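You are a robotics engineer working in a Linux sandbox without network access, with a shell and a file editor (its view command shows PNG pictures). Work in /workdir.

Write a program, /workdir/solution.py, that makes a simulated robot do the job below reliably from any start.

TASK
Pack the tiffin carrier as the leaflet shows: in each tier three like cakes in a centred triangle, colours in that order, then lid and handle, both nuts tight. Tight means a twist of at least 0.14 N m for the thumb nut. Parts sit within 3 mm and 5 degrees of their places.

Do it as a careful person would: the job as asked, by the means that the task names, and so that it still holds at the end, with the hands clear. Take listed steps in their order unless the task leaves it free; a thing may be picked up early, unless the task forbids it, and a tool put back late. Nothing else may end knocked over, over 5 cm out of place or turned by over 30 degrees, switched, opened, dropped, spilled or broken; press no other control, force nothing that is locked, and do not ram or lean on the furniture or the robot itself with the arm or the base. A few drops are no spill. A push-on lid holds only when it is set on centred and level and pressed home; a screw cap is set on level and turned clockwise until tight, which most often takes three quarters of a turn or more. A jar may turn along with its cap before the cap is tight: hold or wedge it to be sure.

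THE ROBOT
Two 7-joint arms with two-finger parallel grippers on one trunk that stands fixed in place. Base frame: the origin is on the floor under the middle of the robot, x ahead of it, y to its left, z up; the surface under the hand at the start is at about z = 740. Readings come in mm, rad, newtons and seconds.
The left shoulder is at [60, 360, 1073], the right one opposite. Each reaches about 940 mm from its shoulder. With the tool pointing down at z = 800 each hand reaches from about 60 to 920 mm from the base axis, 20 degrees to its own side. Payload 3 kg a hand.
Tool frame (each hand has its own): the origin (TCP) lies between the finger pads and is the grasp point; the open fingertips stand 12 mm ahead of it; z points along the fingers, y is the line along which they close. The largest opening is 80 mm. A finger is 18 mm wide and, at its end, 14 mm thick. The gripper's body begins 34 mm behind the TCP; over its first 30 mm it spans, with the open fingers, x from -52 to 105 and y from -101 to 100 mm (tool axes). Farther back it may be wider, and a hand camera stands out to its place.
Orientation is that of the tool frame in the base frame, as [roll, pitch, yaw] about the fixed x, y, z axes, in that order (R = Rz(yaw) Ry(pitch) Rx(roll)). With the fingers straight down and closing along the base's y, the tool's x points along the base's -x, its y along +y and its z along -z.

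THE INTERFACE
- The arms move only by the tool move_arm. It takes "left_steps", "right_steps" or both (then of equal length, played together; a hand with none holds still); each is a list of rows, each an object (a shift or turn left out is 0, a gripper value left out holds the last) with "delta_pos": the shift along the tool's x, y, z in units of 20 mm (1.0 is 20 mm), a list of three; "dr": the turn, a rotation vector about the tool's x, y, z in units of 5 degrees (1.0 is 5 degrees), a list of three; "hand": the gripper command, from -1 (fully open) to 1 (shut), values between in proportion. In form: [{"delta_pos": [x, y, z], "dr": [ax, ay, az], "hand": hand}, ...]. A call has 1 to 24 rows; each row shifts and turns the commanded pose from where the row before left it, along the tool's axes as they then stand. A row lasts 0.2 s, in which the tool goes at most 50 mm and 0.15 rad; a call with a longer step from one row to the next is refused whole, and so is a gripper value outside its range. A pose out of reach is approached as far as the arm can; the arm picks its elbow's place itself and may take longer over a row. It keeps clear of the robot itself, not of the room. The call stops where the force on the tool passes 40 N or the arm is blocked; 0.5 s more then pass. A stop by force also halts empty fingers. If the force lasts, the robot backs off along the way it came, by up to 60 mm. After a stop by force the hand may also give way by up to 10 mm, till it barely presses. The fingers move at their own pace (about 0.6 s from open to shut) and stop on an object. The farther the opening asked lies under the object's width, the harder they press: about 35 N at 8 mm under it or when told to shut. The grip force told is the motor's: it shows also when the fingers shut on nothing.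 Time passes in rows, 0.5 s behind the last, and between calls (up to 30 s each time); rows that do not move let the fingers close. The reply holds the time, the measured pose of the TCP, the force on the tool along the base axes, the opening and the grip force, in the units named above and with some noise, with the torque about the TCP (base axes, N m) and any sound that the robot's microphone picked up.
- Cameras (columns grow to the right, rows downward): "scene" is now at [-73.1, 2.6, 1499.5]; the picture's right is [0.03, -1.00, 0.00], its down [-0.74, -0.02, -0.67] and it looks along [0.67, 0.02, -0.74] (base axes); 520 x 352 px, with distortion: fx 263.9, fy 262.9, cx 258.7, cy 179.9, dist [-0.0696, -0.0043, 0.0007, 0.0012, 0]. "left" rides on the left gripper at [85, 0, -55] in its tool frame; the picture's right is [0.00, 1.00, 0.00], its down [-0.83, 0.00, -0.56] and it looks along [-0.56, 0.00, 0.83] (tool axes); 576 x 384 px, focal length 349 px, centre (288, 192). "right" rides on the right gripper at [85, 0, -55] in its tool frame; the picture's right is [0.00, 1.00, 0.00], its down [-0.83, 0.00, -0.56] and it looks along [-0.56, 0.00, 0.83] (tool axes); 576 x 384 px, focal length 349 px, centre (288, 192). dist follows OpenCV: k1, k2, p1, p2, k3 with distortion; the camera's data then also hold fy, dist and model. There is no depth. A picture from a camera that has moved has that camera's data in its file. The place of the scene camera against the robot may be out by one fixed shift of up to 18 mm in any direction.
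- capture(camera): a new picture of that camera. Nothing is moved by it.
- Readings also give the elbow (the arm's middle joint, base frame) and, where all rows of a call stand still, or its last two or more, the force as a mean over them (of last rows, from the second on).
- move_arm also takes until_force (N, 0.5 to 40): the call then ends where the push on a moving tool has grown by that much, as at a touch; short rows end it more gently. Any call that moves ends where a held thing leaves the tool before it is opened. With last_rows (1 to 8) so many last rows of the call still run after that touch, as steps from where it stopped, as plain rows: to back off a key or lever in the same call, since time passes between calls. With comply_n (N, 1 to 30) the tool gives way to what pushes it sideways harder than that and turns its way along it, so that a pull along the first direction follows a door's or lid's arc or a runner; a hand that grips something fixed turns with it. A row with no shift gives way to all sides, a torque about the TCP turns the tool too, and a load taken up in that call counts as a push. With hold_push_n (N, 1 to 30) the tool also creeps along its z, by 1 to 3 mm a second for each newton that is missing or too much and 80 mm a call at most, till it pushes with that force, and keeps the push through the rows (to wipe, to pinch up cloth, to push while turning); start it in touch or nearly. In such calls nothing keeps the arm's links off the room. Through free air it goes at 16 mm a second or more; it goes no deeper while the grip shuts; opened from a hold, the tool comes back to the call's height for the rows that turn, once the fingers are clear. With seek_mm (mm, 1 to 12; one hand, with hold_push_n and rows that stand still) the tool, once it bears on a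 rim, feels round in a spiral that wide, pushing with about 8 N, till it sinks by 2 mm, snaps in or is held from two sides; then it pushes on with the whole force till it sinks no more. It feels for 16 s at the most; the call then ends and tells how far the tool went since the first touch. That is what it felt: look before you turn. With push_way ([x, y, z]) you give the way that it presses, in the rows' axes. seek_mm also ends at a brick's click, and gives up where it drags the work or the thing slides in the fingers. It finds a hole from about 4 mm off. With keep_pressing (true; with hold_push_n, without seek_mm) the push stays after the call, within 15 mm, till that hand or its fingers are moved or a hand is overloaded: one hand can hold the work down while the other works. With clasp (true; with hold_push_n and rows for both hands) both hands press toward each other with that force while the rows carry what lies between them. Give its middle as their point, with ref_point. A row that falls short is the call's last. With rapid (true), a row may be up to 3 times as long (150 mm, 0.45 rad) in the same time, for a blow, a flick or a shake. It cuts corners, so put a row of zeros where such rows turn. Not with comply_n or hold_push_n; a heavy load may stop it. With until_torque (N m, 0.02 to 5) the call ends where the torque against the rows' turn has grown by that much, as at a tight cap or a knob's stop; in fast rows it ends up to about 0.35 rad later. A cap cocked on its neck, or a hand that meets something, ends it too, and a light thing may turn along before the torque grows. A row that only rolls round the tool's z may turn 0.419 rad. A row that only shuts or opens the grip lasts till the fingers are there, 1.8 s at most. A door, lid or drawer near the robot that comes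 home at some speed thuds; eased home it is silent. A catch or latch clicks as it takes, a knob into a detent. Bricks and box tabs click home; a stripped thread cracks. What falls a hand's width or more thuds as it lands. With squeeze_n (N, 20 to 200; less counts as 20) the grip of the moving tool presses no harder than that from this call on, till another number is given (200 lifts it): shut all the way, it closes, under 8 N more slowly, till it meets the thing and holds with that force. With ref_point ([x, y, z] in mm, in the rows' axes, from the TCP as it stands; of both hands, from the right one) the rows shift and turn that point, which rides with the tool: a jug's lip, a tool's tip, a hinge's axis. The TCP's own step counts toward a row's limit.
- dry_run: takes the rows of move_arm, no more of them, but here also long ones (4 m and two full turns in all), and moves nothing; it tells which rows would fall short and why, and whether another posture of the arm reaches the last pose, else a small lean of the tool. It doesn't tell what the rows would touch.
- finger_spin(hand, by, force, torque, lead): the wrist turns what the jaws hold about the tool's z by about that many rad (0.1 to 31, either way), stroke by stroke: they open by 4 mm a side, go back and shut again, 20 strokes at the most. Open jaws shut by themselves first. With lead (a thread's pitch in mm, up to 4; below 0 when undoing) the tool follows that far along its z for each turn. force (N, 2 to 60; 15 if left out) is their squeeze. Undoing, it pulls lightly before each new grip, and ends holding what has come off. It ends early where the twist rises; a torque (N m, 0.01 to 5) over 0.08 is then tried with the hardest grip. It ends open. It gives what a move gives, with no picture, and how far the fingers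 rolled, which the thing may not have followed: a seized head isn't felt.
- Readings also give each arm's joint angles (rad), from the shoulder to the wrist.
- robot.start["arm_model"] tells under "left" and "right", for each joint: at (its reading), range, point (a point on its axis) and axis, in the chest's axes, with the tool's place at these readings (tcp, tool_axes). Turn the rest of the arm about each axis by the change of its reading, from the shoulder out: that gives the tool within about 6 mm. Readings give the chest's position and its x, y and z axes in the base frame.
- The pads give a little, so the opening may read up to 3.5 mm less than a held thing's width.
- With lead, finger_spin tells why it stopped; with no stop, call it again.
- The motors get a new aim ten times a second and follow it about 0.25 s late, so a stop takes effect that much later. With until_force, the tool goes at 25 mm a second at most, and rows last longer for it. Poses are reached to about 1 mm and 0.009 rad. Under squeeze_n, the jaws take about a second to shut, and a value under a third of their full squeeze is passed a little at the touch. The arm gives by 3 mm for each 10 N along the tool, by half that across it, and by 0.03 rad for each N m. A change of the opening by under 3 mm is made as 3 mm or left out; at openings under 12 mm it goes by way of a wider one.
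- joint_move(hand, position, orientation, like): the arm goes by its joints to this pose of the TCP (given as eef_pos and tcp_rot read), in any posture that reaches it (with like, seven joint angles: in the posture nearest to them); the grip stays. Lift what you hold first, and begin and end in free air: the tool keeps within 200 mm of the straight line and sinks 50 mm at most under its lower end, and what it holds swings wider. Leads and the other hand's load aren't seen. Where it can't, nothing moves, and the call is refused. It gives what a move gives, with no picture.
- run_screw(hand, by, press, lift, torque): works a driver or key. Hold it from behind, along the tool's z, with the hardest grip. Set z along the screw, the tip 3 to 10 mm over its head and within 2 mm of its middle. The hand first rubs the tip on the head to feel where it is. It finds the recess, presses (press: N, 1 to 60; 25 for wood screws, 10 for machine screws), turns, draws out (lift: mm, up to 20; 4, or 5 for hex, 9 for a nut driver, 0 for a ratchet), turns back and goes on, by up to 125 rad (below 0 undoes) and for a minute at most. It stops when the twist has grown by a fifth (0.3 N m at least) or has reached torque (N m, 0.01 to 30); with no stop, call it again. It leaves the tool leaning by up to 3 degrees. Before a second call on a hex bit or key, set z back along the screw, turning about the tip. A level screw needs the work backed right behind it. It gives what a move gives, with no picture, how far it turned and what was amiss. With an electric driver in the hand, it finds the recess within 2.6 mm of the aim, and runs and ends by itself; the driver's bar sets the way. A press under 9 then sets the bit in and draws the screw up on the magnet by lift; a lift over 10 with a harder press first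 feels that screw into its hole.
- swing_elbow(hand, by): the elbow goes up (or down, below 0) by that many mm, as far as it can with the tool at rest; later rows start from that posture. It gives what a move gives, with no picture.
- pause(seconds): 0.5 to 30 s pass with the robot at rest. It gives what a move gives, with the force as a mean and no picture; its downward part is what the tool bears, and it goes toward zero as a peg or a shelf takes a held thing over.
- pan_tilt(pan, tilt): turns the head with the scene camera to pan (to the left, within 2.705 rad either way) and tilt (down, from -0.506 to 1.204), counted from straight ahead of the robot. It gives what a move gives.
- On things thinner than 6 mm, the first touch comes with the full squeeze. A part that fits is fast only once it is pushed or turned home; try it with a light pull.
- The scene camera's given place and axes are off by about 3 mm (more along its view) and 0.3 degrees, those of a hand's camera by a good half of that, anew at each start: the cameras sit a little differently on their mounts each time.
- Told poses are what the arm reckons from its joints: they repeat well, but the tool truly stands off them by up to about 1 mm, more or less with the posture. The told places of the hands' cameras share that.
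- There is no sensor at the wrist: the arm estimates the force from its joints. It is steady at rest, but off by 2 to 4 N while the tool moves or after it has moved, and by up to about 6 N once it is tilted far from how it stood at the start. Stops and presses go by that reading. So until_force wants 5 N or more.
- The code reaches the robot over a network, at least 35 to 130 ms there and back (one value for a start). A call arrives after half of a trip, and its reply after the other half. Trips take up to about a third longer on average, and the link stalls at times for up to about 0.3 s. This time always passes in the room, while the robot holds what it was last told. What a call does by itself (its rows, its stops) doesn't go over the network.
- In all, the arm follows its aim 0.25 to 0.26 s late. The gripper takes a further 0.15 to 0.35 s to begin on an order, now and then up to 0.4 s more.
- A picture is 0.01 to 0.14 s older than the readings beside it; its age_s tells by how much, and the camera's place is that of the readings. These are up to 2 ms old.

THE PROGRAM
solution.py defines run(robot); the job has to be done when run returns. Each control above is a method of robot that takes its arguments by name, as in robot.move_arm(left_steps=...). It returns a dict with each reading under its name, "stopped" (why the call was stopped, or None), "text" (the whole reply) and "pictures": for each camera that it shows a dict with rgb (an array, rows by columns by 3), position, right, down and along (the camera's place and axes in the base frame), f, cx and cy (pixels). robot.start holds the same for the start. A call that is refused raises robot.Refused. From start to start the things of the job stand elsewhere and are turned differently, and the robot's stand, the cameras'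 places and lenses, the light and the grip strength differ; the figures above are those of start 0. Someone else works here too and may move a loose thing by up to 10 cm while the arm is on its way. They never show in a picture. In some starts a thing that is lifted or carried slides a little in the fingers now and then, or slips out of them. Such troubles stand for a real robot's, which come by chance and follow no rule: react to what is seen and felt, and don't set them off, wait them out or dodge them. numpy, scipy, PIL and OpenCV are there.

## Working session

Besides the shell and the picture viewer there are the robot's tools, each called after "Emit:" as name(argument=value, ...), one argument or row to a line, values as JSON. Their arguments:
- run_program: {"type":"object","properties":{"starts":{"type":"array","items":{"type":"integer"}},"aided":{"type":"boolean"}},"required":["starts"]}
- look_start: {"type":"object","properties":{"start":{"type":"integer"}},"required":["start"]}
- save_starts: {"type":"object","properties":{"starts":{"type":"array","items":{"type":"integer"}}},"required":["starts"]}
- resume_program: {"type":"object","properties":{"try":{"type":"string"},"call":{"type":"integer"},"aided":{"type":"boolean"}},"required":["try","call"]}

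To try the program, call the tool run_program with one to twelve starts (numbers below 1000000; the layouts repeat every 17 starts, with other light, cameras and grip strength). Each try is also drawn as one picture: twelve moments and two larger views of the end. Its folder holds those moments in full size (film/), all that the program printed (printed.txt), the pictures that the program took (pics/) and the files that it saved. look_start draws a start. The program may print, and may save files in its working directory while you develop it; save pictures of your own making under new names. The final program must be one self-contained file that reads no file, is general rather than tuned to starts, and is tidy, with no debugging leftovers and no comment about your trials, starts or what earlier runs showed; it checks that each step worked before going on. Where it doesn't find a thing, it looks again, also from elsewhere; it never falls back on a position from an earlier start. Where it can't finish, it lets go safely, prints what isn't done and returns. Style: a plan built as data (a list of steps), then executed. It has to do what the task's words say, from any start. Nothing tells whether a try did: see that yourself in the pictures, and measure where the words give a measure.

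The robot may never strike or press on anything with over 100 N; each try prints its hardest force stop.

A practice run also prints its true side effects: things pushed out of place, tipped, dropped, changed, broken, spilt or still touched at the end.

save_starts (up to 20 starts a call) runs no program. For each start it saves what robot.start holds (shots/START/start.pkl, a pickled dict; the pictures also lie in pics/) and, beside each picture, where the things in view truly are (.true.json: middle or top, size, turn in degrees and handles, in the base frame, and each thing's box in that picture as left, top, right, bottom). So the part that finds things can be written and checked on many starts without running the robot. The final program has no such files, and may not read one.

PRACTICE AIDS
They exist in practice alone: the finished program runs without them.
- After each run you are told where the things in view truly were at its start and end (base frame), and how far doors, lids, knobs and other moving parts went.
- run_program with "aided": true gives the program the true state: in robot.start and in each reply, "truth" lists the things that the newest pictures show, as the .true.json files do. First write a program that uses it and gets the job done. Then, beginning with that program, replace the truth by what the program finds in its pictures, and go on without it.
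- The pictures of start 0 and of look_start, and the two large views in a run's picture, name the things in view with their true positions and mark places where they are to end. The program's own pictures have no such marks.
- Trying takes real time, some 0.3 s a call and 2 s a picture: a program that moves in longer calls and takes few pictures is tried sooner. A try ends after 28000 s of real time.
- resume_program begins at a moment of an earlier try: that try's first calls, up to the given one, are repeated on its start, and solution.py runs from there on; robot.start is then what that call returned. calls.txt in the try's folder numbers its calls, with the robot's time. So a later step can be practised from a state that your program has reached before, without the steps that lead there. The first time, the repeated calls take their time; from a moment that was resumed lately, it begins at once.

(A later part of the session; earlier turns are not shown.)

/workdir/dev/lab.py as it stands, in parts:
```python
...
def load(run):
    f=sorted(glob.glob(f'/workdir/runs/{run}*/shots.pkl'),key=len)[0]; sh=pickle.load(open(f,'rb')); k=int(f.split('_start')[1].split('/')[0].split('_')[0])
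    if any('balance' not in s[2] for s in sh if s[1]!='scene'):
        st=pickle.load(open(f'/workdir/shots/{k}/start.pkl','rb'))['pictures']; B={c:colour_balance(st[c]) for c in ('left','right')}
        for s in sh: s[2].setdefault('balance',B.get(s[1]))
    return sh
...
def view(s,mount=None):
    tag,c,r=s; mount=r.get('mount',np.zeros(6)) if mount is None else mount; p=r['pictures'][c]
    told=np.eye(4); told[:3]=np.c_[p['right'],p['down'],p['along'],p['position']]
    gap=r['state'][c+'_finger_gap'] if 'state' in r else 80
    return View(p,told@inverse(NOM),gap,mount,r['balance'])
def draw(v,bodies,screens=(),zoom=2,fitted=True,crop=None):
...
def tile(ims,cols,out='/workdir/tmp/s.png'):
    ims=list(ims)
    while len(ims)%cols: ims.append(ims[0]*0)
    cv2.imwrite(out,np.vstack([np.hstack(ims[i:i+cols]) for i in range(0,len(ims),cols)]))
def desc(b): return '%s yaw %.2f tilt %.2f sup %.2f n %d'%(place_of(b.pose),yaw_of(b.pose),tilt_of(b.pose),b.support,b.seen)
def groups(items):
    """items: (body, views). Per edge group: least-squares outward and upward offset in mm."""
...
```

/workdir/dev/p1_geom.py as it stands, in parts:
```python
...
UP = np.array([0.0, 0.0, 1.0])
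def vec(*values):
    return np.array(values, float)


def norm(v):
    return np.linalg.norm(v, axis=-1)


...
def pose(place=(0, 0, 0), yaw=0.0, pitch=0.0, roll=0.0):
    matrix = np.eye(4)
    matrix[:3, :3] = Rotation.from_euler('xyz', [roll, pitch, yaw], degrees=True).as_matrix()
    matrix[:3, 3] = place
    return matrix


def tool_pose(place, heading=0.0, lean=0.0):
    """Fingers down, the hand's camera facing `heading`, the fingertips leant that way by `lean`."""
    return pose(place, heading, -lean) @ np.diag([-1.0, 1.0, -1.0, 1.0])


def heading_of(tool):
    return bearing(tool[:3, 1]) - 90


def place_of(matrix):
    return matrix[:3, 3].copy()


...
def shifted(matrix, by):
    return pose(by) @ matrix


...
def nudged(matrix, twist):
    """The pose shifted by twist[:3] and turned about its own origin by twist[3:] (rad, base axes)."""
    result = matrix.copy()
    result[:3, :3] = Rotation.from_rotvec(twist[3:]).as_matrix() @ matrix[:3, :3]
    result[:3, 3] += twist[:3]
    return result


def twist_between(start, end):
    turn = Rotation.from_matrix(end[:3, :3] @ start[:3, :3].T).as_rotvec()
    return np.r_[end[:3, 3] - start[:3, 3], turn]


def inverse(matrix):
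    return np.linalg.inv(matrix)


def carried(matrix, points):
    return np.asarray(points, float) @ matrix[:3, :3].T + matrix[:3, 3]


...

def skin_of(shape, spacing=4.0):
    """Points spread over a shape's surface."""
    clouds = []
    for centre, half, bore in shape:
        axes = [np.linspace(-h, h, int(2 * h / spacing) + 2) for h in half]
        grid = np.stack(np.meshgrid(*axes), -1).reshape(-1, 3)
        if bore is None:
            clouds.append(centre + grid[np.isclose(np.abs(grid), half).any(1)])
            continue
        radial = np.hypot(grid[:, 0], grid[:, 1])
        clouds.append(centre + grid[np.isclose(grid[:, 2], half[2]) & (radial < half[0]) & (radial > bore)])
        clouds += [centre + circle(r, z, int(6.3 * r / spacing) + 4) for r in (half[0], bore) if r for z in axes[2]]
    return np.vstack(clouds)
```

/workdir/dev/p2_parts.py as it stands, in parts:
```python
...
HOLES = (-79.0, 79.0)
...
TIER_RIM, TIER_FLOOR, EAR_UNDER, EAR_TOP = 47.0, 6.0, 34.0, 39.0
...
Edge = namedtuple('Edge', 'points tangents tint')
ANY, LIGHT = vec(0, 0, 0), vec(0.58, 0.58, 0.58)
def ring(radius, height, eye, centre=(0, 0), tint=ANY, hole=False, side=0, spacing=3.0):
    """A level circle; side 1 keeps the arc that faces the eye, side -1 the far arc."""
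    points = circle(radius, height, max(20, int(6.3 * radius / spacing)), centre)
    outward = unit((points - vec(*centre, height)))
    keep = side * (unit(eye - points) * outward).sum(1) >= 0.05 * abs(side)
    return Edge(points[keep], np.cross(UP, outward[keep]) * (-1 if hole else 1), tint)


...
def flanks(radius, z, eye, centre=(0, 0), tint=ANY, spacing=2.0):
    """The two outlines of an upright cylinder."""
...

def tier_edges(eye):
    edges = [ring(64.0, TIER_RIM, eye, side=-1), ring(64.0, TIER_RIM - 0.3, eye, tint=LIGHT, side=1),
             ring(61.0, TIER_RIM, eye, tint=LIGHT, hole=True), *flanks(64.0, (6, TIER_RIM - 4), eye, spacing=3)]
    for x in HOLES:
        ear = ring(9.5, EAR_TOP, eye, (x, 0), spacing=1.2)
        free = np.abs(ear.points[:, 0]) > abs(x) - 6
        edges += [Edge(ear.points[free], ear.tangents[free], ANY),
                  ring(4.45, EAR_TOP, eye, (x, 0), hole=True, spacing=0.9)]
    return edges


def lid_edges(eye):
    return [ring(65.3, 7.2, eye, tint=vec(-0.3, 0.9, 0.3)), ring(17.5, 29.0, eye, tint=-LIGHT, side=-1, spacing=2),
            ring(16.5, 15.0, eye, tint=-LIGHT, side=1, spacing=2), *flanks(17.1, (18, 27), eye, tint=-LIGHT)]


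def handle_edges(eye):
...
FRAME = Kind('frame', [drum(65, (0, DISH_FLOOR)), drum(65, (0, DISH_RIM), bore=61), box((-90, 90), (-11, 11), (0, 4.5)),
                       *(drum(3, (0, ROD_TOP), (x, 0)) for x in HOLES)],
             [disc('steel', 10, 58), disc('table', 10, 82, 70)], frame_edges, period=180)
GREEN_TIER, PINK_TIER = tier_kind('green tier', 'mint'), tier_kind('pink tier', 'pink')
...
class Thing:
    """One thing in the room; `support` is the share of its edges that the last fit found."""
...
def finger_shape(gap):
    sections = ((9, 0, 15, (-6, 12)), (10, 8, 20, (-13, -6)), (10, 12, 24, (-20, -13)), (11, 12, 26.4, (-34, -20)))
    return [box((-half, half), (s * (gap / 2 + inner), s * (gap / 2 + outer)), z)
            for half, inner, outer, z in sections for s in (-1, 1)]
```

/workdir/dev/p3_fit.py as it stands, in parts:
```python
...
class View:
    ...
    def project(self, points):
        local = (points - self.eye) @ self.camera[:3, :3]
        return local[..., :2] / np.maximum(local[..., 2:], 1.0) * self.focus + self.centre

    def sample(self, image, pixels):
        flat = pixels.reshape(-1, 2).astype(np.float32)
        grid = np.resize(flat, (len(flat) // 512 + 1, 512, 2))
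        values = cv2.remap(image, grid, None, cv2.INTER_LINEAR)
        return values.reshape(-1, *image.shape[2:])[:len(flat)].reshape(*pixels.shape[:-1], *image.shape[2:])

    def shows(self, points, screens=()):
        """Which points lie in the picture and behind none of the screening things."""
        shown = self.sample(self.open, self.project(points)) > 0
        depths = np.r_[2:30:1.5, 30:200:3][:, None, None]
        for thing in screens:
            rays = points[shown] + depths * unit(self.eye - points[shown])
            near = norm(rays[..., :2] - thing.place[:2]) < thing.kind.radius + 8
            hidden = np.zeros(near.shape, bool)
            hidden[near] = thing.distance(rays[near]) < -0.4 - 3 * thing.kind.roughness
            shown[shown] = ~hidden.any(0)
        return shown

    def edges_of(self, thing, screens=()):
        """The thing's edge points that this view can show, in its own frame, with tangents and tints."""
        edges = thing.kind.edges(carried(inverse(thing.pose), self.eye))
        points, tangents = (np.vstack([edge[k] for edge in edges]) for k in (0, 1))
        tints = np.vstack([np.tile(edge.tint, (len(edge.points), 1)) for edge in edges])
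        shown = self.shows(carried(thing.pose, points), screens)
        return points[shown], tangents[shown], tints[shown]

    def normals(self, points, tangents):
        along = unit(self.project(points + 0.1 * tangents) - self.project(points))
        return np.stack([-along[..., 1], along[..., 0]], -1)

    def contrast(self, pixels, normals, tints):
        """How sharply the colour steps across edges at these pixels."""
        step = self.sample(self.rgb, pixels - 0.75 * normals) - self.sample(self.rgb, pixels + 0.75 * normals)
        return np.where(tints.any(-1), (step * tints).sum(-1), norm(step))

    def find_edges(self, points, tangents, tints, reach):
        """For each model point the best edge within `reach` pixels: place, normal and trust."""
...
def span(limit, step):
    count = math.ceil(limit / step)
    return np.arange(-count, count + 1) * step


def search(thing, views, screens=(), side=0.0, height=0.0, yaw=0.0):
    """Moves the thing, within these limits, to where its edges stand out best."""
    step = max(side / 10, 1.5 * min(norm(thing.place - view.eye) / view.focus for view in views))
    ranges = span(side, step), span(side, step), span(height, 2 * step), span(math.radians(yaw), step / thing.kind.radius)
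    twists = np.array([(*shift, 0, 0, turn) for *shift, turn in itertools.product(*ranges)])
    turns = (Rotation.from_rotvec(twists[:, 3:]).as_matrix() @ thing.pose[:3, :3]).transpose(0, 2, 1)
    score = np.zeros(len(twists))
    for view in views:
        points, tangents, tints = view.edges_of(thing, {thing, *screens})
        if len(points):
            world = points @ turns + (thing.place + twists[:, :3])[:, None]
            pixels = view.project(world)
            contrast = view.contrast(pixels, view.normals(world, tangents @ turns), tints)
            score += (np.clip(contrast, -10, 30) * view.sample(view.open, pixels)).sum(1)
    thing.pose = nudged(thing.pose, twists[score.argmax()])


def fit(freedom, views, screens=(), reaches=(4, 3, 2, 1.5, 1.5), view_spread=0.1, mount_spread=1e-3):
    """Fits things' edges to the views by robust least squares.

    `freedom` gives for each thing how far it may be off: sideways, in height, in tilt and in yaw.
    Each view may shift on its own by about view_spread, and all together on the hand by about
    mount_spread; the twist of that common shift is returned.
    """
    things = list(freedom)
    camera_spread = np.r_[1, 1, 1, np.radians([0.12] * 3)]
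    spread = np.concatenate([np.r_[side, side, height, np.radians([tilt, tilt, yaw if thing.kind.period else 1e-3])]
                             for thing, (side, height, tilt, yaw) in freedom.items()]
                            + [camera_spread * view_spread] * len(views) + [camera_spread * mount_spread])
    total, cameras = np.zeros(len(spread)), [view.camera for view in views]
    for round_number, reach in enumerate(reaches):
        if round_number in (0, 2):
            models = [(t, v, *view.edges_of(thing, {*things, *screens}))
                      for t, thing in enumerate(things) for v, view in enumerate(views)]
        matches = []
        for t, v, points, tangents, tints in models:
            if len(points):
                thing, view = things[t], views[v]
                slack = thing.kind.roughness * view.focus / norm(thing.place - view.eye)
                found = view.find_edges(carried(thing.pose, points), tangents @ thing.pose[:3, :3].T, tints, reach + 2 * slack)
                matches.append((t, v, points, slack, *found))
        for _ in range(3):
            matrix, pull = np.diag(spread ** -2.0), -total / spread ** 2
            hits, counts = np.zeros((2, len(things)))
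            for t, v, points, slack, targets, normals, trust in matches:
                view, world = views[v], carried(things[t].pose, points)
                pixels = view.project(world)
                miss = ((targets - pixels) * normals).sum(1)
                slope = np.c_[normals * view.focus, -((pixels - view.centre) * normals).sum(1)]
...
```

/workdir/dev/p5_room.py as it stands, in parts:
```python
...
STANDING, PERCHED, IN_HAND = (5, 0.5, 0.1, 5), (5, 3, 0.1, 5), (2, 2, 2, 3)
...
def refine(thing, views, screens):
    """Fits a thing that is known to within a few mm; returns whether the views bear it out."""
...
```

Emit:
run_program(
  starts=[0],
  aided=true,
)

```text
start 0: the program crashed; ended at 151 s after 81 calls; force stops 0; side effects: tingkat tier0 is still touched; picture: runs/011_start0/film.png
truly, at the start (base frame, mm): tiffin frame middle [643.0, 101.0, 830.0], turned -92.0 degrees; tiffin tier middle [695.0, 310.0, 763.0], turned -78.0 degrees; ang ku cake middle [422.0, 40.0, 751.0], turned -162.0 degrees; ang ku cake middle [785.0, -260.0, 751.0], turned -114.0 degrees; ang ku cake middle [414.0, -215.0, 751.0], turned -58.0 degrees; tiffin tier middle [718.0, -113.0, 763.0], turned -94.0 degrees; pandan cup cake middle [573.0, -229.0, 757.0], turned -112.0 degrees; pandan cup cake middle [417.0, -132.0, 751.0], turned 4.0 degrees; pandan cup cake middle [685.0, -339.0, 751.0], turned 87.0 degrees; tiffin tier middle [828.0, 552.0, 763.0], turned -171.0 degrees; apam cake middle [416.0, 145.0, 753.0], turned 149.0 degrees; apam cake middle [717.0, -273.0, 753.0], turned 84.0 degrees; apam cake middle [537.0, -60.0, 759.0], turned -111.0 degrees; tiffin lid middle [493.0, 315.0, 755.0], turned -117.0 degrees; tiffin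 handle middle [503.0, 95.0, 762.0], turned -110.0 degrees; thumb nut middle [859.0, 350.0, 747.0], turned 42.0 degrees
truly, at the end (base frame, mm): tiffin frame middle [639.0, 105.0, 830.0], turned -93.0 degrees; tiffin tier middle [643.0, 105.0, 790.0], turned -97.0 degrees; ang ku cake middle [422.0, 40.0, 751.0], turned -162.0 degrees; ang ku cake middle [785.0, -260.0, 751.0], turned -114.0 degrees; ang ku cake middle [414.0, -215.0, 751.0], turned -58.0 degrees; tiffin tier middle [718.0, -113.0, 763.0], turned -94.0 degrees; pandan cup cake middle [573.0, -229.0, 757.0], turned -112.0 degrees; pandan cup cake middle [417.0, -132.0, 751.0], turned 4.0 degrees; pandan cup cake middle [685.0, -339.0, 751.0], turned 87.0 degrees; tiffin tier middle [828.0, 552.0, 763.0], turned -171.0 degrees; apam cake middle [416.0, 145.0, 753.0], turned 149.0 degrees; apam cake middle [717.0, -273.0, 753.0], turned 84.0 degrees; apam cake middle [537.0, -60.0, 759.0], turned -111.0 degrees; tiffin lid middle [493.0, 315.0, 755.0], turned -117.0 degrees; tiffin handle middle [503.0, 95.0, 762.0], turned -110.0 degrees; thumb nut middle [743.0, -332.0, 747.0], turned 87.0 degrees
[]
right [ 1.01 -0.96  0.04] [-0.04 -0.01 -0.03] [642.94 101.71 739.71] 88.20807951081689 0.9076517150395779
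left [ 1.3   0.63 -0.8 ] [ 0.04 -0.15  0.21] [645.02 102.48 739.55] 86.65952148172715 0.6727926488214143
    {'name': 'tiffin frame', 'centre': [643.0, 101.0, 830.0], 'yaw': -92.0, 'tilt': 0, 'foot_top_z': [740.0, 920.0]}
left 0.4118659432838647
l taken [746.2 349.  777.2] h -52.92 tilt 0.24 F [-1.3 -3.   3.1] M [ 0.07 -0.06  0.08] gap 2.7 grip 35.5 t 116.7 
[  0.26 -62.52  37.43]
l hover [703.5 126.2 966.7] h -67.99 tilt 0.39 F [ 0.1 -1.5  0.1] M [ 0.1  -0.13  0.01] gap 2.7 grip 34.5 t 121.7 
182 tier [-0.06 -0.35 -0.3  -0.24 -0.11  0.1 ] 0.13131313131313133 frame [-0.76 -1.58 -0.02 -0.02 -0.04  0.13] 0.3322475570032573 102
l 182 [702.3 124.5 958.7] h -67.87 tilt 0.24 F [ 0.4 -1.2  1.1] M [ 0.13 -0.05 -0.21] gap 2.7 grip 35.4 t 126.3 
150 tier [0.69 0.33 0.08 0.08 0.08 0.28] 0.06060606060606061 frame [-0.11  0.2  -0.05  0.02  0.03 -0.15] 0.4935897435897436 77
l 150 [701.6 124.  926.5] h -68.39 tilt 0.21 F [-0.5 -0.8 -0.2] M [-0.02 -0.39 -0.25] gap 2.7 grip 35.8 t 134.2 
125 tier [-0.21 -0.06  0.04 -0.02  0.14 -0.07] 0.10989010989010989 frame [-1.47  0.12 -0.11  0.04  0.05 -0.34] 0.35 63
l 125 [701.1 123.9 901.1] h -68.90 tilt 0.30 F [ 1.  -2.3  0.8] M [0.16 0.14 0.14] gap 2.7 grip 34.8 t 141.2 
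True
l down [701.9 124.6 799.5] h -68.97 tilt 0.88 F [ 0.7 -1.2 -0.4] M [ 0.01 -0.2   0.03] gap 2.7 grip 34.9 t 150.0 stopped in row 18 (left hand): the force on the tool changed by as much as was asked; the commanded pose now lies on the row's line, as far along as t
Traceback (most recent call last):
  File "solution.py", line 1135, in run
    H.lower(arm, frame.pose @ seat); say(arm, 'low'); print(thing.place)
    ~~~~~~~^^^^^^^^^^^^^^^^^^^^^^^^
  File "solution.py", line 1056, in lower
    arm.settle(raised(tool, 8))
    ~~~~~~~~~~^^^^^^^^^^^^^^^^^
  File "solution.py", line 729, in settle
    self.move(target, stride=8)
    ~~~~~~~~~^^^^^^^^^^^^^^^^^^
  File "solution.py", line 721, in move
    raise Trouble(f'the {self.side} arm stopped short: {reason}')
<run_path>.Trouble: the left arm stopped short: None
```

```bash
cd /workdir; python3 - <<'E'
exec(open('/workdir/dev/lab.py').read())
sh=load('011')
print([(i,s[0],s[1]) for i,s in enumerate(sh)][8:])
E
python3 dev/show.py 011_start0 "[13,14,15,16,17,19,20,21,22]" 3 0.9
```

```text
[(8, 'calib', 'right'), (9, 'calib', 'right'), (10, 'calib', 'right'), (11, 'calib', 'right'), (12, 'calib', 'right'), (13, 'calib', 'left'), (14, 'calib', 'left'), (15, 'calib', 'left'), (16, 'calib', 'left'), (17, 'calib', 'left'), (18, 'locate', 'left'), (19, 'take', 'left'), (20, 'hover182', 'left'), (21, 'hover150', 'left'), (22, 'hover125', 'left')]
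```

View /workdir/tmp/s.png

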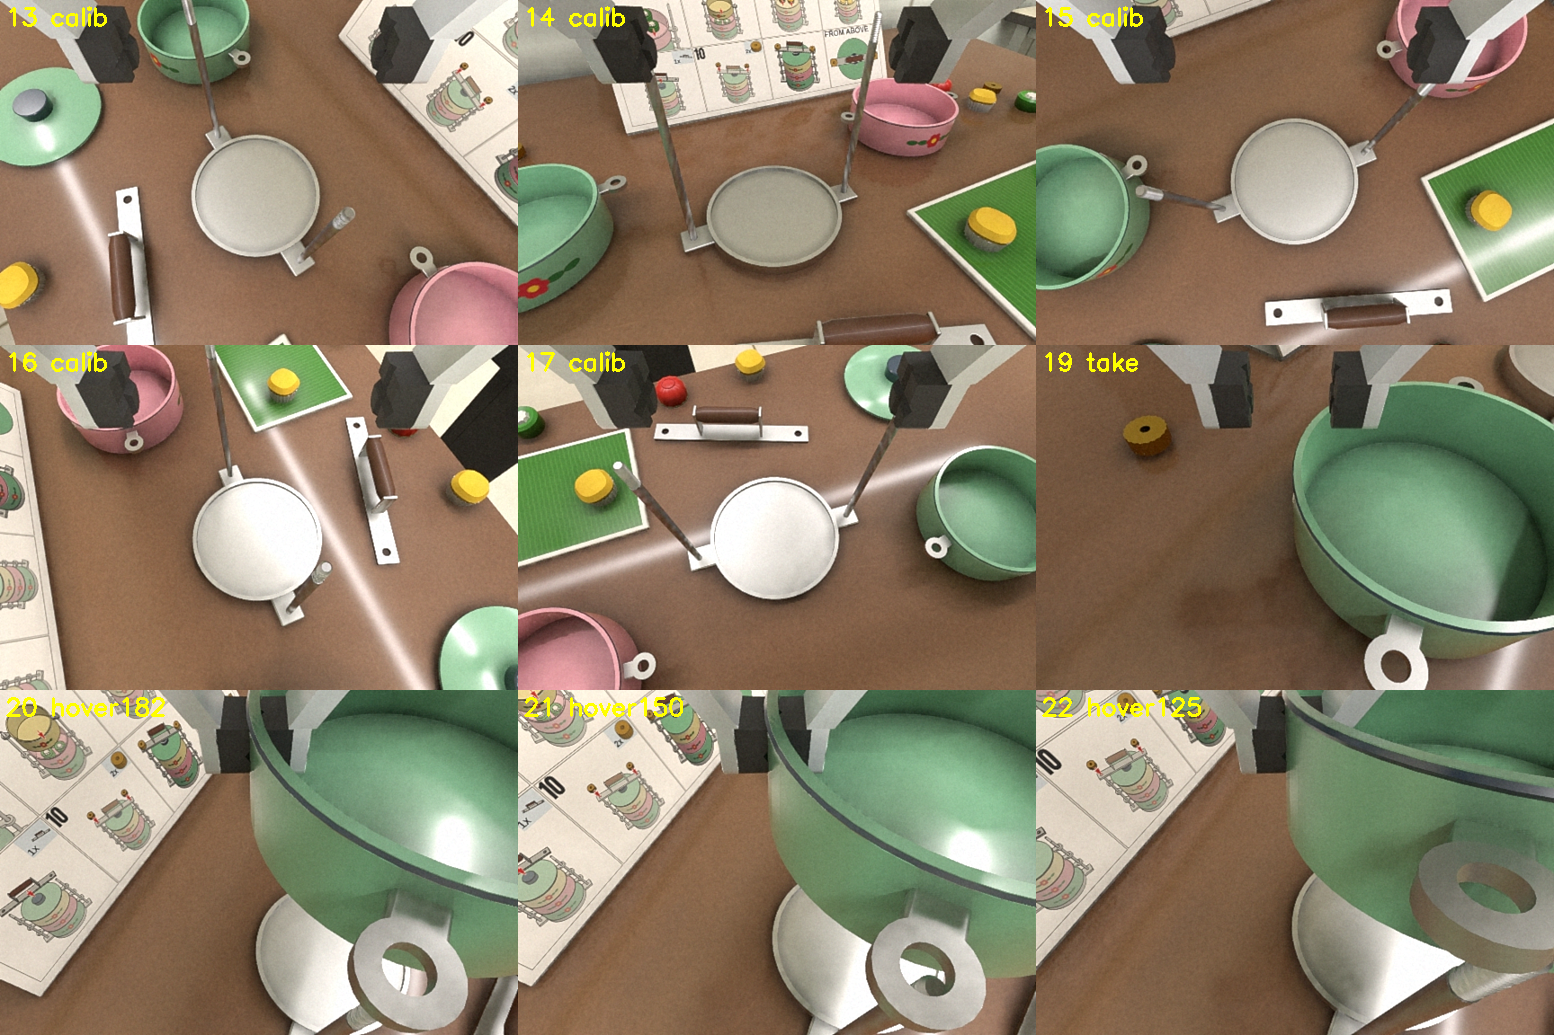

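```bash
cd /workdir; cat > tmp/t9.py <<'E'
exec(open('/workdir/dev/lab.py').read())
sh=load('011')
for idx in (range(8,13),range(13,18)):
    vs=[view(sh[i],np.zeros(6)) for i in idx]
    for reaches in ((4,3,2,1.5,1.5),(8,6,4,3,2,1.5,1.5)):
      for vsp in (0.3,1):
        f=Thing(FRAME,pose((642.94,101.71,740),88.2))
        ok=refine(f,vs,[]); d0=desc(f)
        m=fit({f:STANDING},vs,[],reaches=reaches,view_spread=vsp,mount_spread=2)
        print(d0,'->',desc(f),m[:3],np.degrees(m[3:]))
tile([draw(v,[f],zoom=1) for v in vs],3)
E
python3 tmp/t9.py
```

```text
[642.92 102.5  739.89] yaw 88.26 tilt 0.03 sup 0.90 n 1403 -> [642.91 101.68 740.17] yaw 88.22 tilt 0.06 sup 0.91 n 2406 [ 1.1  -1.   -0.39] [-0.03 -0.01 -0.05]
[642.92 102.5  739.89] yaw 88.26 tilt 0.03 sup 0.90 n 1403 -> [643.01 101.67 739.91] yaw 88.24 tilt 0.05 sup 0.90 n 2399 [ 1.02 -0.9  -0.13] [-0.02 -0.01 -0.04]
[642.92 102.5  739.89] yaw 88.26 tilt 0.03 sup 0.90 n 1403 -> [642.91 101.68 740.18] yaw 88.22 tilt 0.06 sup 0.91 n 2404 [ 1.1  -1.01 -0.38] [-0.03 -0.02 -0.05]
[642.92 102.5  739.89] yaw 88.26 tilt 0.03 sup 0.90 n 1403 -> [643.01 101.69 739.91] yaw 88.24 tilt 0.05 sup 0.91 n 2401 [ 1.04 -0.93 -0.13] [-0.02 -0.02 -0.05]
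[645.   102.74 739.96] yaw 87.53 tilt 0.01 sup 0.68 n 999 -> [644.4  102.86 740.  ] yaw 88.13 tilt 0.03 sup 0.67 n 1700 [ 1.2  -0.15 -1.7 ] [ 0.01 -0.01 -0.09]
[645.   102.74 739.96] yaw 87.53 tilt 0.01 sup 0.68 n 999 -> [644.93 102.7  739.87] yaw 87.86 tilt 0.06 sup 0.68 n 1714 [ 0.64 -0.2  -1.51] [ 0.    0.03 -0.1 ]
[645.   102.74 739.96] yaw 87.53 tilt 0.01 sup 0.68 n 999 -> [642.27 101.94 739.99] yaw 88.45 tilt 0.08 sup 0.94 n 2360 [ 2.28 -1.06 -1.52] [ 0.2   0.03 -0.11]
[645.   102.74 739.96] yaw 87.53 tilt 0.01 sup 0.68 n 999 -> [643.35 102.39 739.86] yaw 88.24 tilt 0.11 sup 0.86 n 2160 [ 1.63 -0.08 -1.55] [ 0.19  0.02 -0.03]
```

View /workdir/tmp/s.png

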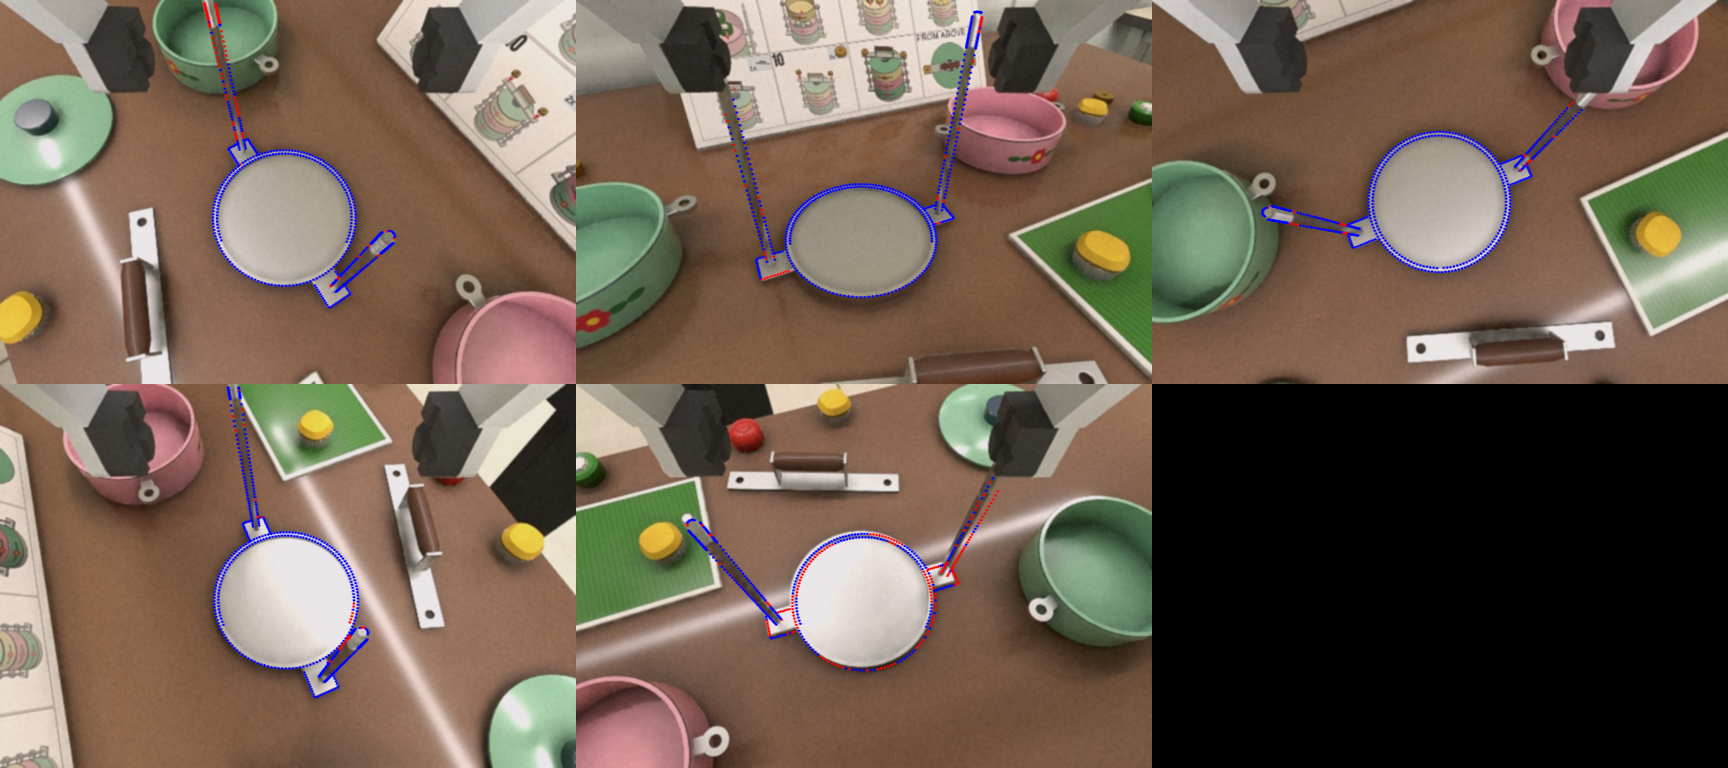

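```bash
cd /workdir; python3 - <<'E'
p='dev/p3_fit.py'; s=open(p).read()
s=s.replace("view_spread=0.1, mount_spread=1e-3):","view_spread=0.1, mount_spread=1e-3, drifts=()):")
s=s.replace('''    mount_spread; the twist of that common shift is returned.
''','''    mount_spread; the twist of that common shift is returned. `drifts` are first guesses of the views' shifts.
''')
s=s.replace('''    for round_number, reach in enumerate(reaches):
''','''    for view, own, drift in zip(views, total.reshape(-1, 6)[len(things):], drifts):
        view.camera, own[:3] = shifted(view.camera, drift), drift
    for round_number, reach in enumerate(reaches):
''')
open(p,'w').write(s)
E
cat > tmp/t9.py <<'E'
exec(open('/workdir/dev/lab.py').read())
sh=load('011')
for idx in (range(8,13),range(13,18)):
    vs=[view(sh[i],np.zeros(6)) for i in idx]
    for vsp in (0.15,0.3,.5):
        f=Thing(FRAME,pose((644,100,740),89))
        al=[Thing(FRAME,f.pose) for v in vs]
        for a,v in zip(al,vs):
            search(a,[v],side=9,yaw=2); fit({a:STANDING},[v])
        m=fit({f:STANDING},vs,[],view_spread=vsp,mount_spread=2,drifts=[f.place-a.place for a in al])
        print(desc(f),m[:3],np.degrees(m[3:]))
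    for a in al: print('    ',desc(a))
v=view(sh[19],m); t=Thing(GREEN_TIER,pose((695,310,740),-78)); search(t,[v],side=3,yaw=2); fit({t:STANDING},[v]); print(desc(t))
ims=[draw(v,[t],zoom=1.5)]
tool=tool_pose((746.2,349,777.2),-52.92); hold=inverse(tool)@t.pose
v=view(sh[20],m); t.pose=v.tool@hold; 
ims.append(draw(v,[t],zoom=1.5,fitted=False))
p0=t.pose.copy()
fit({t:IN_HAND,f:(1,.3,.1,.3)},[v],reaches=(12,8,6,4,3,2,2)); print(desc(t),desc(f),twist_between(p0,t.pose)*[1,1,1,57,57,57])
ims.append(draw(v,[t,f],zoom=1.5))
tile(ims,2)
E
python3 tmp/t9.py
```

```text
[642.85 101.66 740.56] yaw 88.19 tilt 0.06 sup 0.91 n 2404 [ 1.12 -0.98 -0.77] [-0.04 -0.01 -0.02]
[642.9  101.67 740.26] yaw 88.23 tilt 0.06 sup 0.91 n 2407 [ 1.11 -1.02 -0.47] [-0.03 -0.02 -0.05]
[642.94 101.68 740.11] yaw 88.24 tilt 0.05 sup 0.90 n 2398 [ 1.1  -1.   -0.32] [-0.03 -0.02 -0.06]
     [643.92 101.85 739.58] yaw 88.12 tilt 0.03 sup 0.93 n 507
     [643.86 103.12 739.95] yaw 88.47 tilt 0.01 sup 0.88 n 425
     [643.11 102.64 739.49] yaw 88.14 tilt 0.05 sup 0.89 n 485
     [641.64 101.74 740.07] yaw 88.23 tilt 0.07 sup 0.92 n 487
     [642.45 100.59 739.65] yaw 88.18 tilt 0.09 sup 0.91 n 494
[642.2  101.94 740.08] yaw 88.40 tilt 0.09 sup 0.94 n 2369 [ 2.29 -0.99 -1.56] [ 0.19  0.03 -0.07]
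[642.26 101.94 740.01] yaw 88.41 tilt 0.08 sup 0.94 n 2371 [ 2.28 -1.05 -1.5 ] [ 0.19  0.03 -0.09]
[642.33 101.94 739.95] yaw 88.40 tilt 0.07 sup 0.94 n 2364 [ 2.25 -1.04 -1.45] [ 0.18  0.03 -0.08]
     [641.72 104.16 738.88] yaw 88.04 tilt 0.09 sup 0.91 n 476
     [645.77 102.27 739.16] yaw 87.44 tilt 0.04 sup 0.94 n 444
     [644.31 102.99 738.38] yaw 88.18 tilt 0.10 sup 0.93 n 492
     [642.96  99.65 739.02] yaw 88.27 tilt 0.07 sup 0.91 n 457
     [639.84 100.9  739.07] yaw 88.11 tilt 0.07 sup 0.93 n 450
[694.25 310.8  740.08] yaw -77.95 tilt 0.03 sup 0.93 n 254
[645.59 101.73 920.11] yaw -90.40 tilt 1.09 sup 0.36 n 36 [641.93 101.54 739.97] yaw 88.36 tilt 0.08 sup 0.55 n 150 [ 3.62 -1.8  -2.28 -0.61 -1.13  3.16]
```

View /workdir/tmp/s.png

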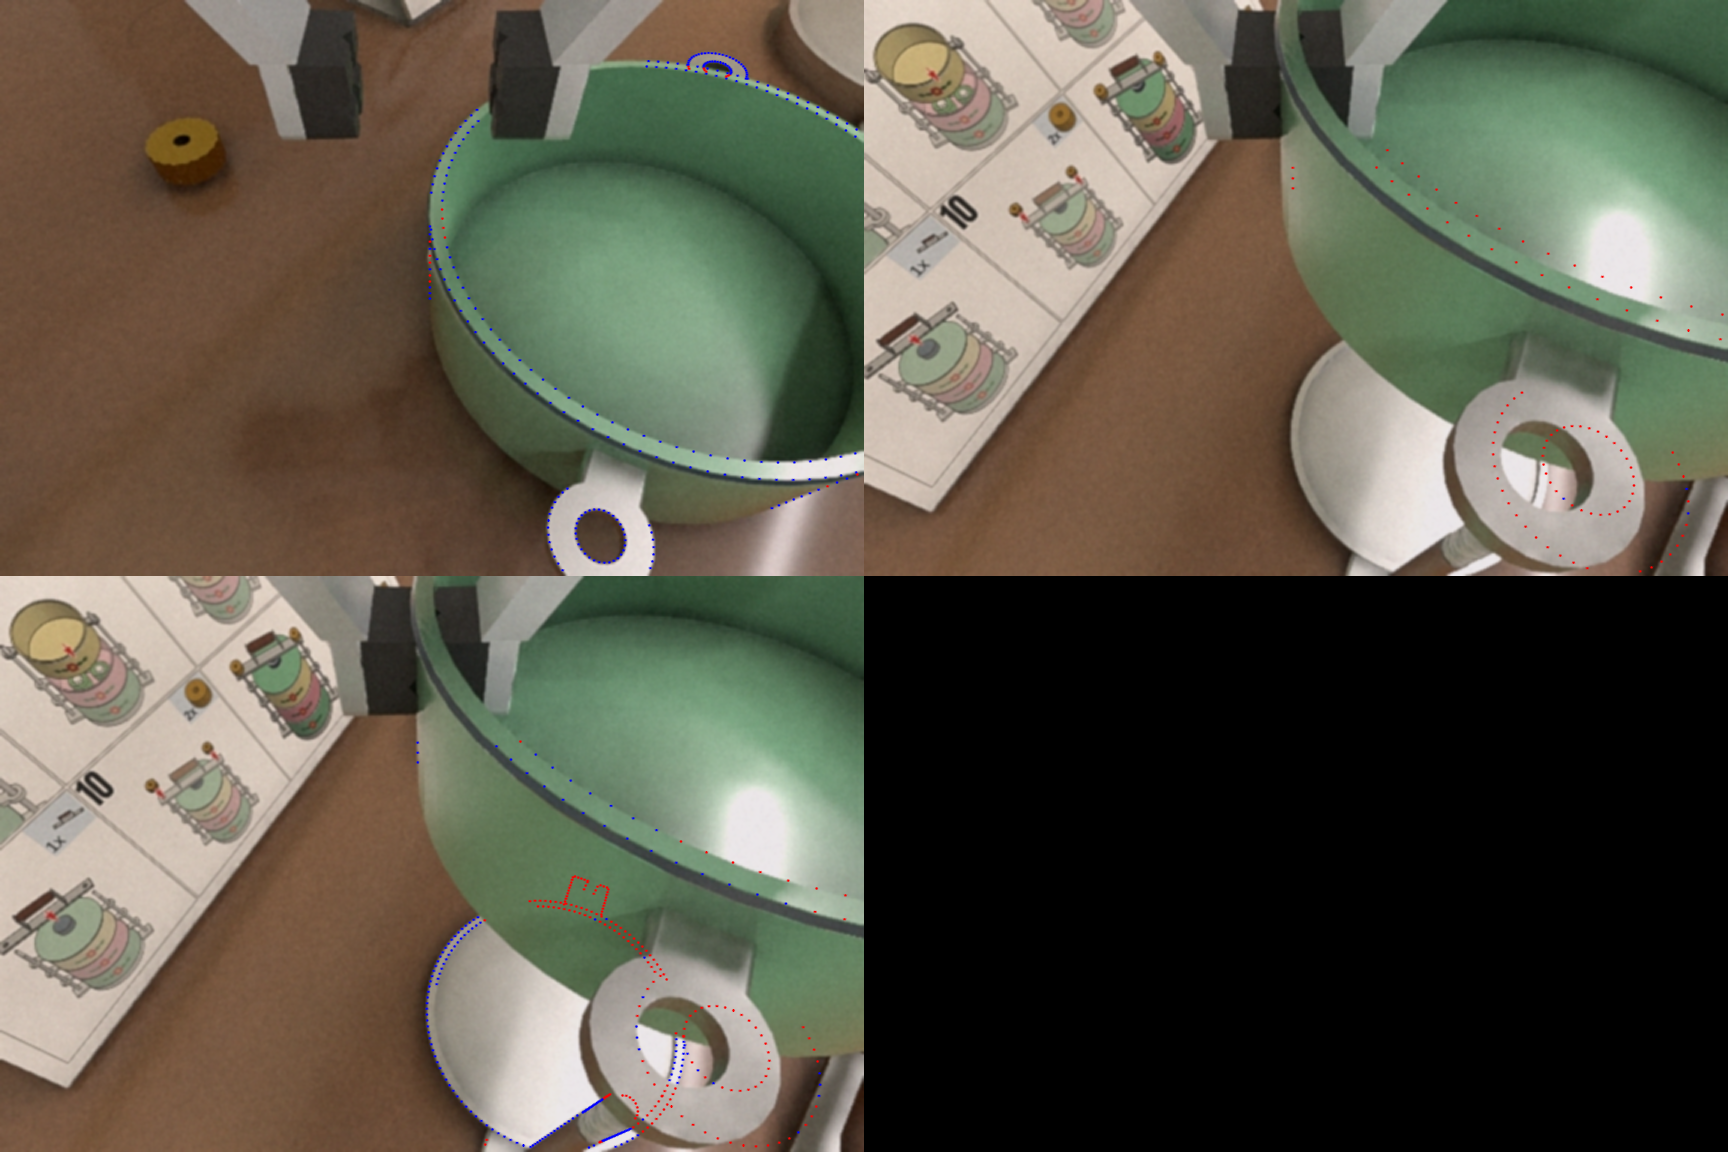

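```bash
cd /workdir; python3 - <<'E'
p='dev/p1_geom.py'; s=open(p).read()
s=s.replace('''def skin_of(shape, spacing=4.0):''','''def hidden_by(shape, points, eye, shrink):
    """Which points' lines of sight pass through the shape, taken `shrink` smaller all round."""
    ways, hidden = eye - points + 1e-9, np.zeros(len(points), bool)
    for centre, half, bore in shape:
        start, half = points - centre, np.maximum(half - shrink, 0)
        crossings = (np.array([-half, half])[:, None] - start) / ways
        enter = np.maximum(crossings.min(0).max(1), 2 / norm(ways))
        leave = np.minimum(crossings.max(0).min(1), 1)
        through = enter < leave
        if bore is not None:
            nearest = np.clip(-(start * ways)[:, :2].sum(1) / norm(ways[:, :2]) ** 2, enter, leave)
            radial = norm(start[:, :2] + np.array([nearest, enter, leave])[..., None] * ways[:, :2])
            through &= (radial[0] < half[0]) & (radial.max(0) > bore + shrink)
        hidden |= through
    return hidden


def skin_of(shape, spacing=4.0):''')
open(p,'w').write(s)

p='dev/p3_fit.py'; s=open(p).read()
a=s.index('    def shows(self'); b=s.index('    def edges_of(')
s=s[:a]+'''    def shows(self, points, screens=()):
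        """Which points lie in the picture, behind neither the fingers nor the screening things."""
        pixels = self.project(points)
        shown = ((pixels > 3) & (pixels < vec(*self.open.shape[::-1]) - 4)).all(1)
        shapes = [(thing.kind.shape, thing.pose, 0.5 + 3 * thing.kind.roughness) for thing in screens]
        for shape, where, shrink in [(finger_shape(self.gap), self.tool, -0.8), *shapes]:
            local = inverse(where)
            shown[shown] = ~hidden_by(shape, carried(local, points[shown]), carried(local, self.eye), shrink)
        return shown

'''+s[b:]
s=s.replace('''    def contrast(self, pixels, normals, tints):
        """How sharply the colour steps across edges at these pixels."""
        step = self.sample(self.rgb, pixels - 0.75 * normals) - self.sample(self.rgb, pixels + 0.75 * normals)
''','''    def contrast(self, pixels, normals, tints, blur=0.0):
        """How much the colour steps across edges at these pixels."""
        image = cv2.GaussianBlur(self.rgb, (0, 0), blur) if blur else self.rgb
        across = max(0.75, blur) * normals
        step = self.sample(image, pixels - across) - self.sample(image, pixels + across)
''')
a=s.index('def search(thing'); b=s.index('def fit(freedom')
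s=s[:a]+'''def edge_scores(thing, twists, views, screens, blur=0.0):
    """How well the thing's edges stand out in the views when it is moved by each of the twists."""
    turns = (Rotation.from_rotvec(twists[:, 3:]).as_matrix() @ thing.pose[:3, :3]).transpose(0, 2, 1)
    scores = np.zeros(len(twists))
    for view in views:
        points, tangents, tints = view.edges_of(thing, {thing, *screens})
        if len(points):
            world = points @ turns + (thing.place + twists[:, :3])[:, None]
            pixels = view.project(world)
            contrast = view.contrast(pixels, view.normals(world, tangents @ turns), tints, blur)
            scores += (np.clip(contrast, -10, 30) * view.sample(view.open, pixels)).sum(1)
    return scores


def search(thing, views, screens=(), side=0.0, yaw=0.0):
    """Moves a standing thing, within these limits, to where its edges stand out best."""
    step = max(side / 10, 1.5 * min(norm(thing.place - view.eye) / view.focus for view in views))
    ranges = span(side, step), span(side, step), span(math.radians(yaw), step / thing.kind.radius)
    twists = np.array([(x, y, 0, 0, 0, turn) for x, y, turn in itertools.product(*ranges)])
    thing.pose = nudged(thing.pose, twists[edge_scores(thing, twists, views, screens).argmax()])


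def search_in_hand(thing, view, shift, turn):
    """Moves a held thing to where its edges stand out best, by random trials from coarse to fine."""
    chance, axes, lever = np.random.default_rng(0), view.tool[:3, :3], thing.place - place_of(view.tool)
    freedom = np.r_[shift, shift / 6, shift, np.radians(vec(turn / 4, turn, turn / 2 * bool(thing.kind.period)))]
    slides = chance.uniform(-1, 1, (1500, 6)) * freedom
    for blur in (6, 4, 2.5, 1.5):
        turns = slides[:, 3:] @ axes.T
        twists = np.c_[slides[:, :3] @ axes.T + Rotation.from_rotvec(turns).apply(lever) - lever, turns]
        best = np.argsort(-edge_scores(thing, twists, [view], (), blur))[:20]
        slides = np.vstack([slides[best], np.repeat(slides[best], 30, 0) + chance.normal(0, blur / 40, (600, 6)) * freedom])
    thing.pose = nudged(thing.pose, twists[best[0]])


'''+s[b:]
s=s.replace('''                slack = thing.kind.roughness * view.focus / norm(thing.place - view.eye)
                found = view.find_edges(carried(thing.pose, points), tangents @ thing.pose[:3, :3].T, tints, reach + 2 * slack)
''','''                world = carried(thing.pose, points)
                slack = (thing.kind.roughness + 0.1) * view.focus / np.median(norm(world - view.eye))
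                found = view.find_edges(world, tangents @ thing.pose[:3, :3].T, tints, reach + 2 * slack)
''')
open(p,'w').write(s)

p='dev/p2_parts.py'; s=open(p).read()
a=s.index('def tier_edges(eye)'); b=s.index('def lid_edges')
s=s[:a]+'''def tier_edges(eye):
    close = norm(eye - TIER_RIM * UP) < 130
    step = 1.2 if close else 3.0
    edges = [ring(64.0, TIER_RIM, eye, side=-1), ring(64.0, TIER_RIM - 0.3, eye, tint=LIGHT, side=1, spacing=step),
             ring(61.0, TIER_RIM, eye, tint=LIGHT, hole=True), *flanks(64.0, (6, TIER_RIM - 4), eye, spacing=step)]
    if close:
        edges.append(ring(64.4, TIER_RIM - 2, eye, tint=-LIGHT, side=1, spacing=step))
    for x in HOLES:
        ear = ring(9.5, EAR_TOP, eye, (x, 0), spacing=1.2)
        free = np.abs(ear.points[:, 0]) > abs(x) - 6
        edges += [Edge(ear.points[free], ear.tangents[free], ANY),
                  ring(4.45, EAR_TOP, eye, (x, 0), hole=True, spacing=0.9)]
    return edges


'''+s[b:]
open(p,'w').write(s)
E
cat > tmp/t9.py <<'E'
exec(open('/workdir/dev/lab.py').read())
import time
sh=load('011'); m=np.r_[2.28,-1.05,-1.5,np.radians([.19,.03,-.09])]
f=Thing(FRAME,pose((642.26,101.94,740),88.41))
t=Thing(GREEN_TIER,pose((694.25,310.8,740.08),-77.95))
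tool=tool_pose((746.2,349,777.2),-52.92); hold=inverse(tool)@t.pose
ims=[]
def show(v,t): 
    h=inverse(v.tool)@t.pose; print(desc(t),'holes in tool',carried(h,[(x,0,39) for x in HOLES]).ravel(),'grasp',place_of(inverse(h)),heading_of(inverse(h)))
for i in (20,21,22):
    v=view(sh[i],m); t.pose=v.tool@hold; t0=time.time()
    search_in_hand(t,v,6,12); show(v,t); print(time.time()-t0)
    fit({t:IN_HAND},[v]); show(v,t)
    if i==20: groups([(t,[v])])
    fit({f:(1,.3,.1,.3)},[v],[t]); print('   ',desc(f))
    ims.append(draw(v,[t,f],zoom=1.5))
tile(ims,2)
E
python3 tmp/t9.py
```

```text
[643.17 107.92 917.23] yaw -96.06 tilt 4.07 sup 0.00 n 0 holes in tool [ 72.06 -26.92  -2.31 -67.76 -99.63   9.04] grasp [-27.46  57.14  39.95] 27.42230667936562
0.1993093490600586
[644.11 105.17 921.62] yaw -95.02 tilt 0.83 sup 0.94 n 221 holes in tool [ 71.97 -26.98  -2.03 -69.46 -97.39  -0.22] grasp [-26.58  56.22  37.4 ] 26.46377461674794
 group 1 n 64 out 0.11 up 0.06 inl 1.00 rms 0.15
 group 2 n 28 out 0.13 up -0.20 inl 0.79 rms 0.27
 group 4 n 10 out 0.01 up 0.00 inl 1.00 rms 0.19
 group 5 n 65 out 0.01 up 0.14 inl 0.92 rms 0.24
 group 6 n 35 out -0.03 up -0.10 inl 1.00 rms 0.38
 group 7 n 31 out -0.17 up -0.18 inl 1.00 rms 0.40
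    [641.91 101.54 740.03] yaw 88.31 tilt 0.03 sup 0.98 n 140
[640.87 106.16 886.65] yaw -96.31 tilt 3.69 sup 0.94 n 221 holes in tool [  72.28  -26.34   -3.18  -66.64 -101.03    6.15] grasp [-27.71  57.42  39.89] 28.21549886706896
0.1962752342224121
[642.72 102.37 890.84] yaw -94.57 tilt 0.79 sup 0.95 n 221 holes in tool [ 71.93 -27.09  -1.82 -69.38 -97.73  -3.78] grasp [-26.8   56.42  37.04] 26.56023971552206
    [641.88 101.8  740.  ] yaw 88.26 tilt 0.07 sup 0.95 n 104
[638.34 103.93 871.3 ] yaw -95.36 tilt 11.93 sup 0.95 n 221 holes in tool [ 65.82 -28.98 -19.09 -73.57 -99.39   4.93] grasp [-30.95  56.62  34.46] 26.501287118446655
0.16947031021118164
[638.89 109.56 868.93] yaw -96.48 tilt 14.88 sup 0.86 n 191 holes in tool [ 67.06 -27.02 -21.47 -69.21 -99.17  13.01] grasp [-28.82  56.18  35.29] 27.17194520105552
    [640.39 101.93 739.95] yaw 87.45 tilt 0.14 sup 0.83 n 125
```

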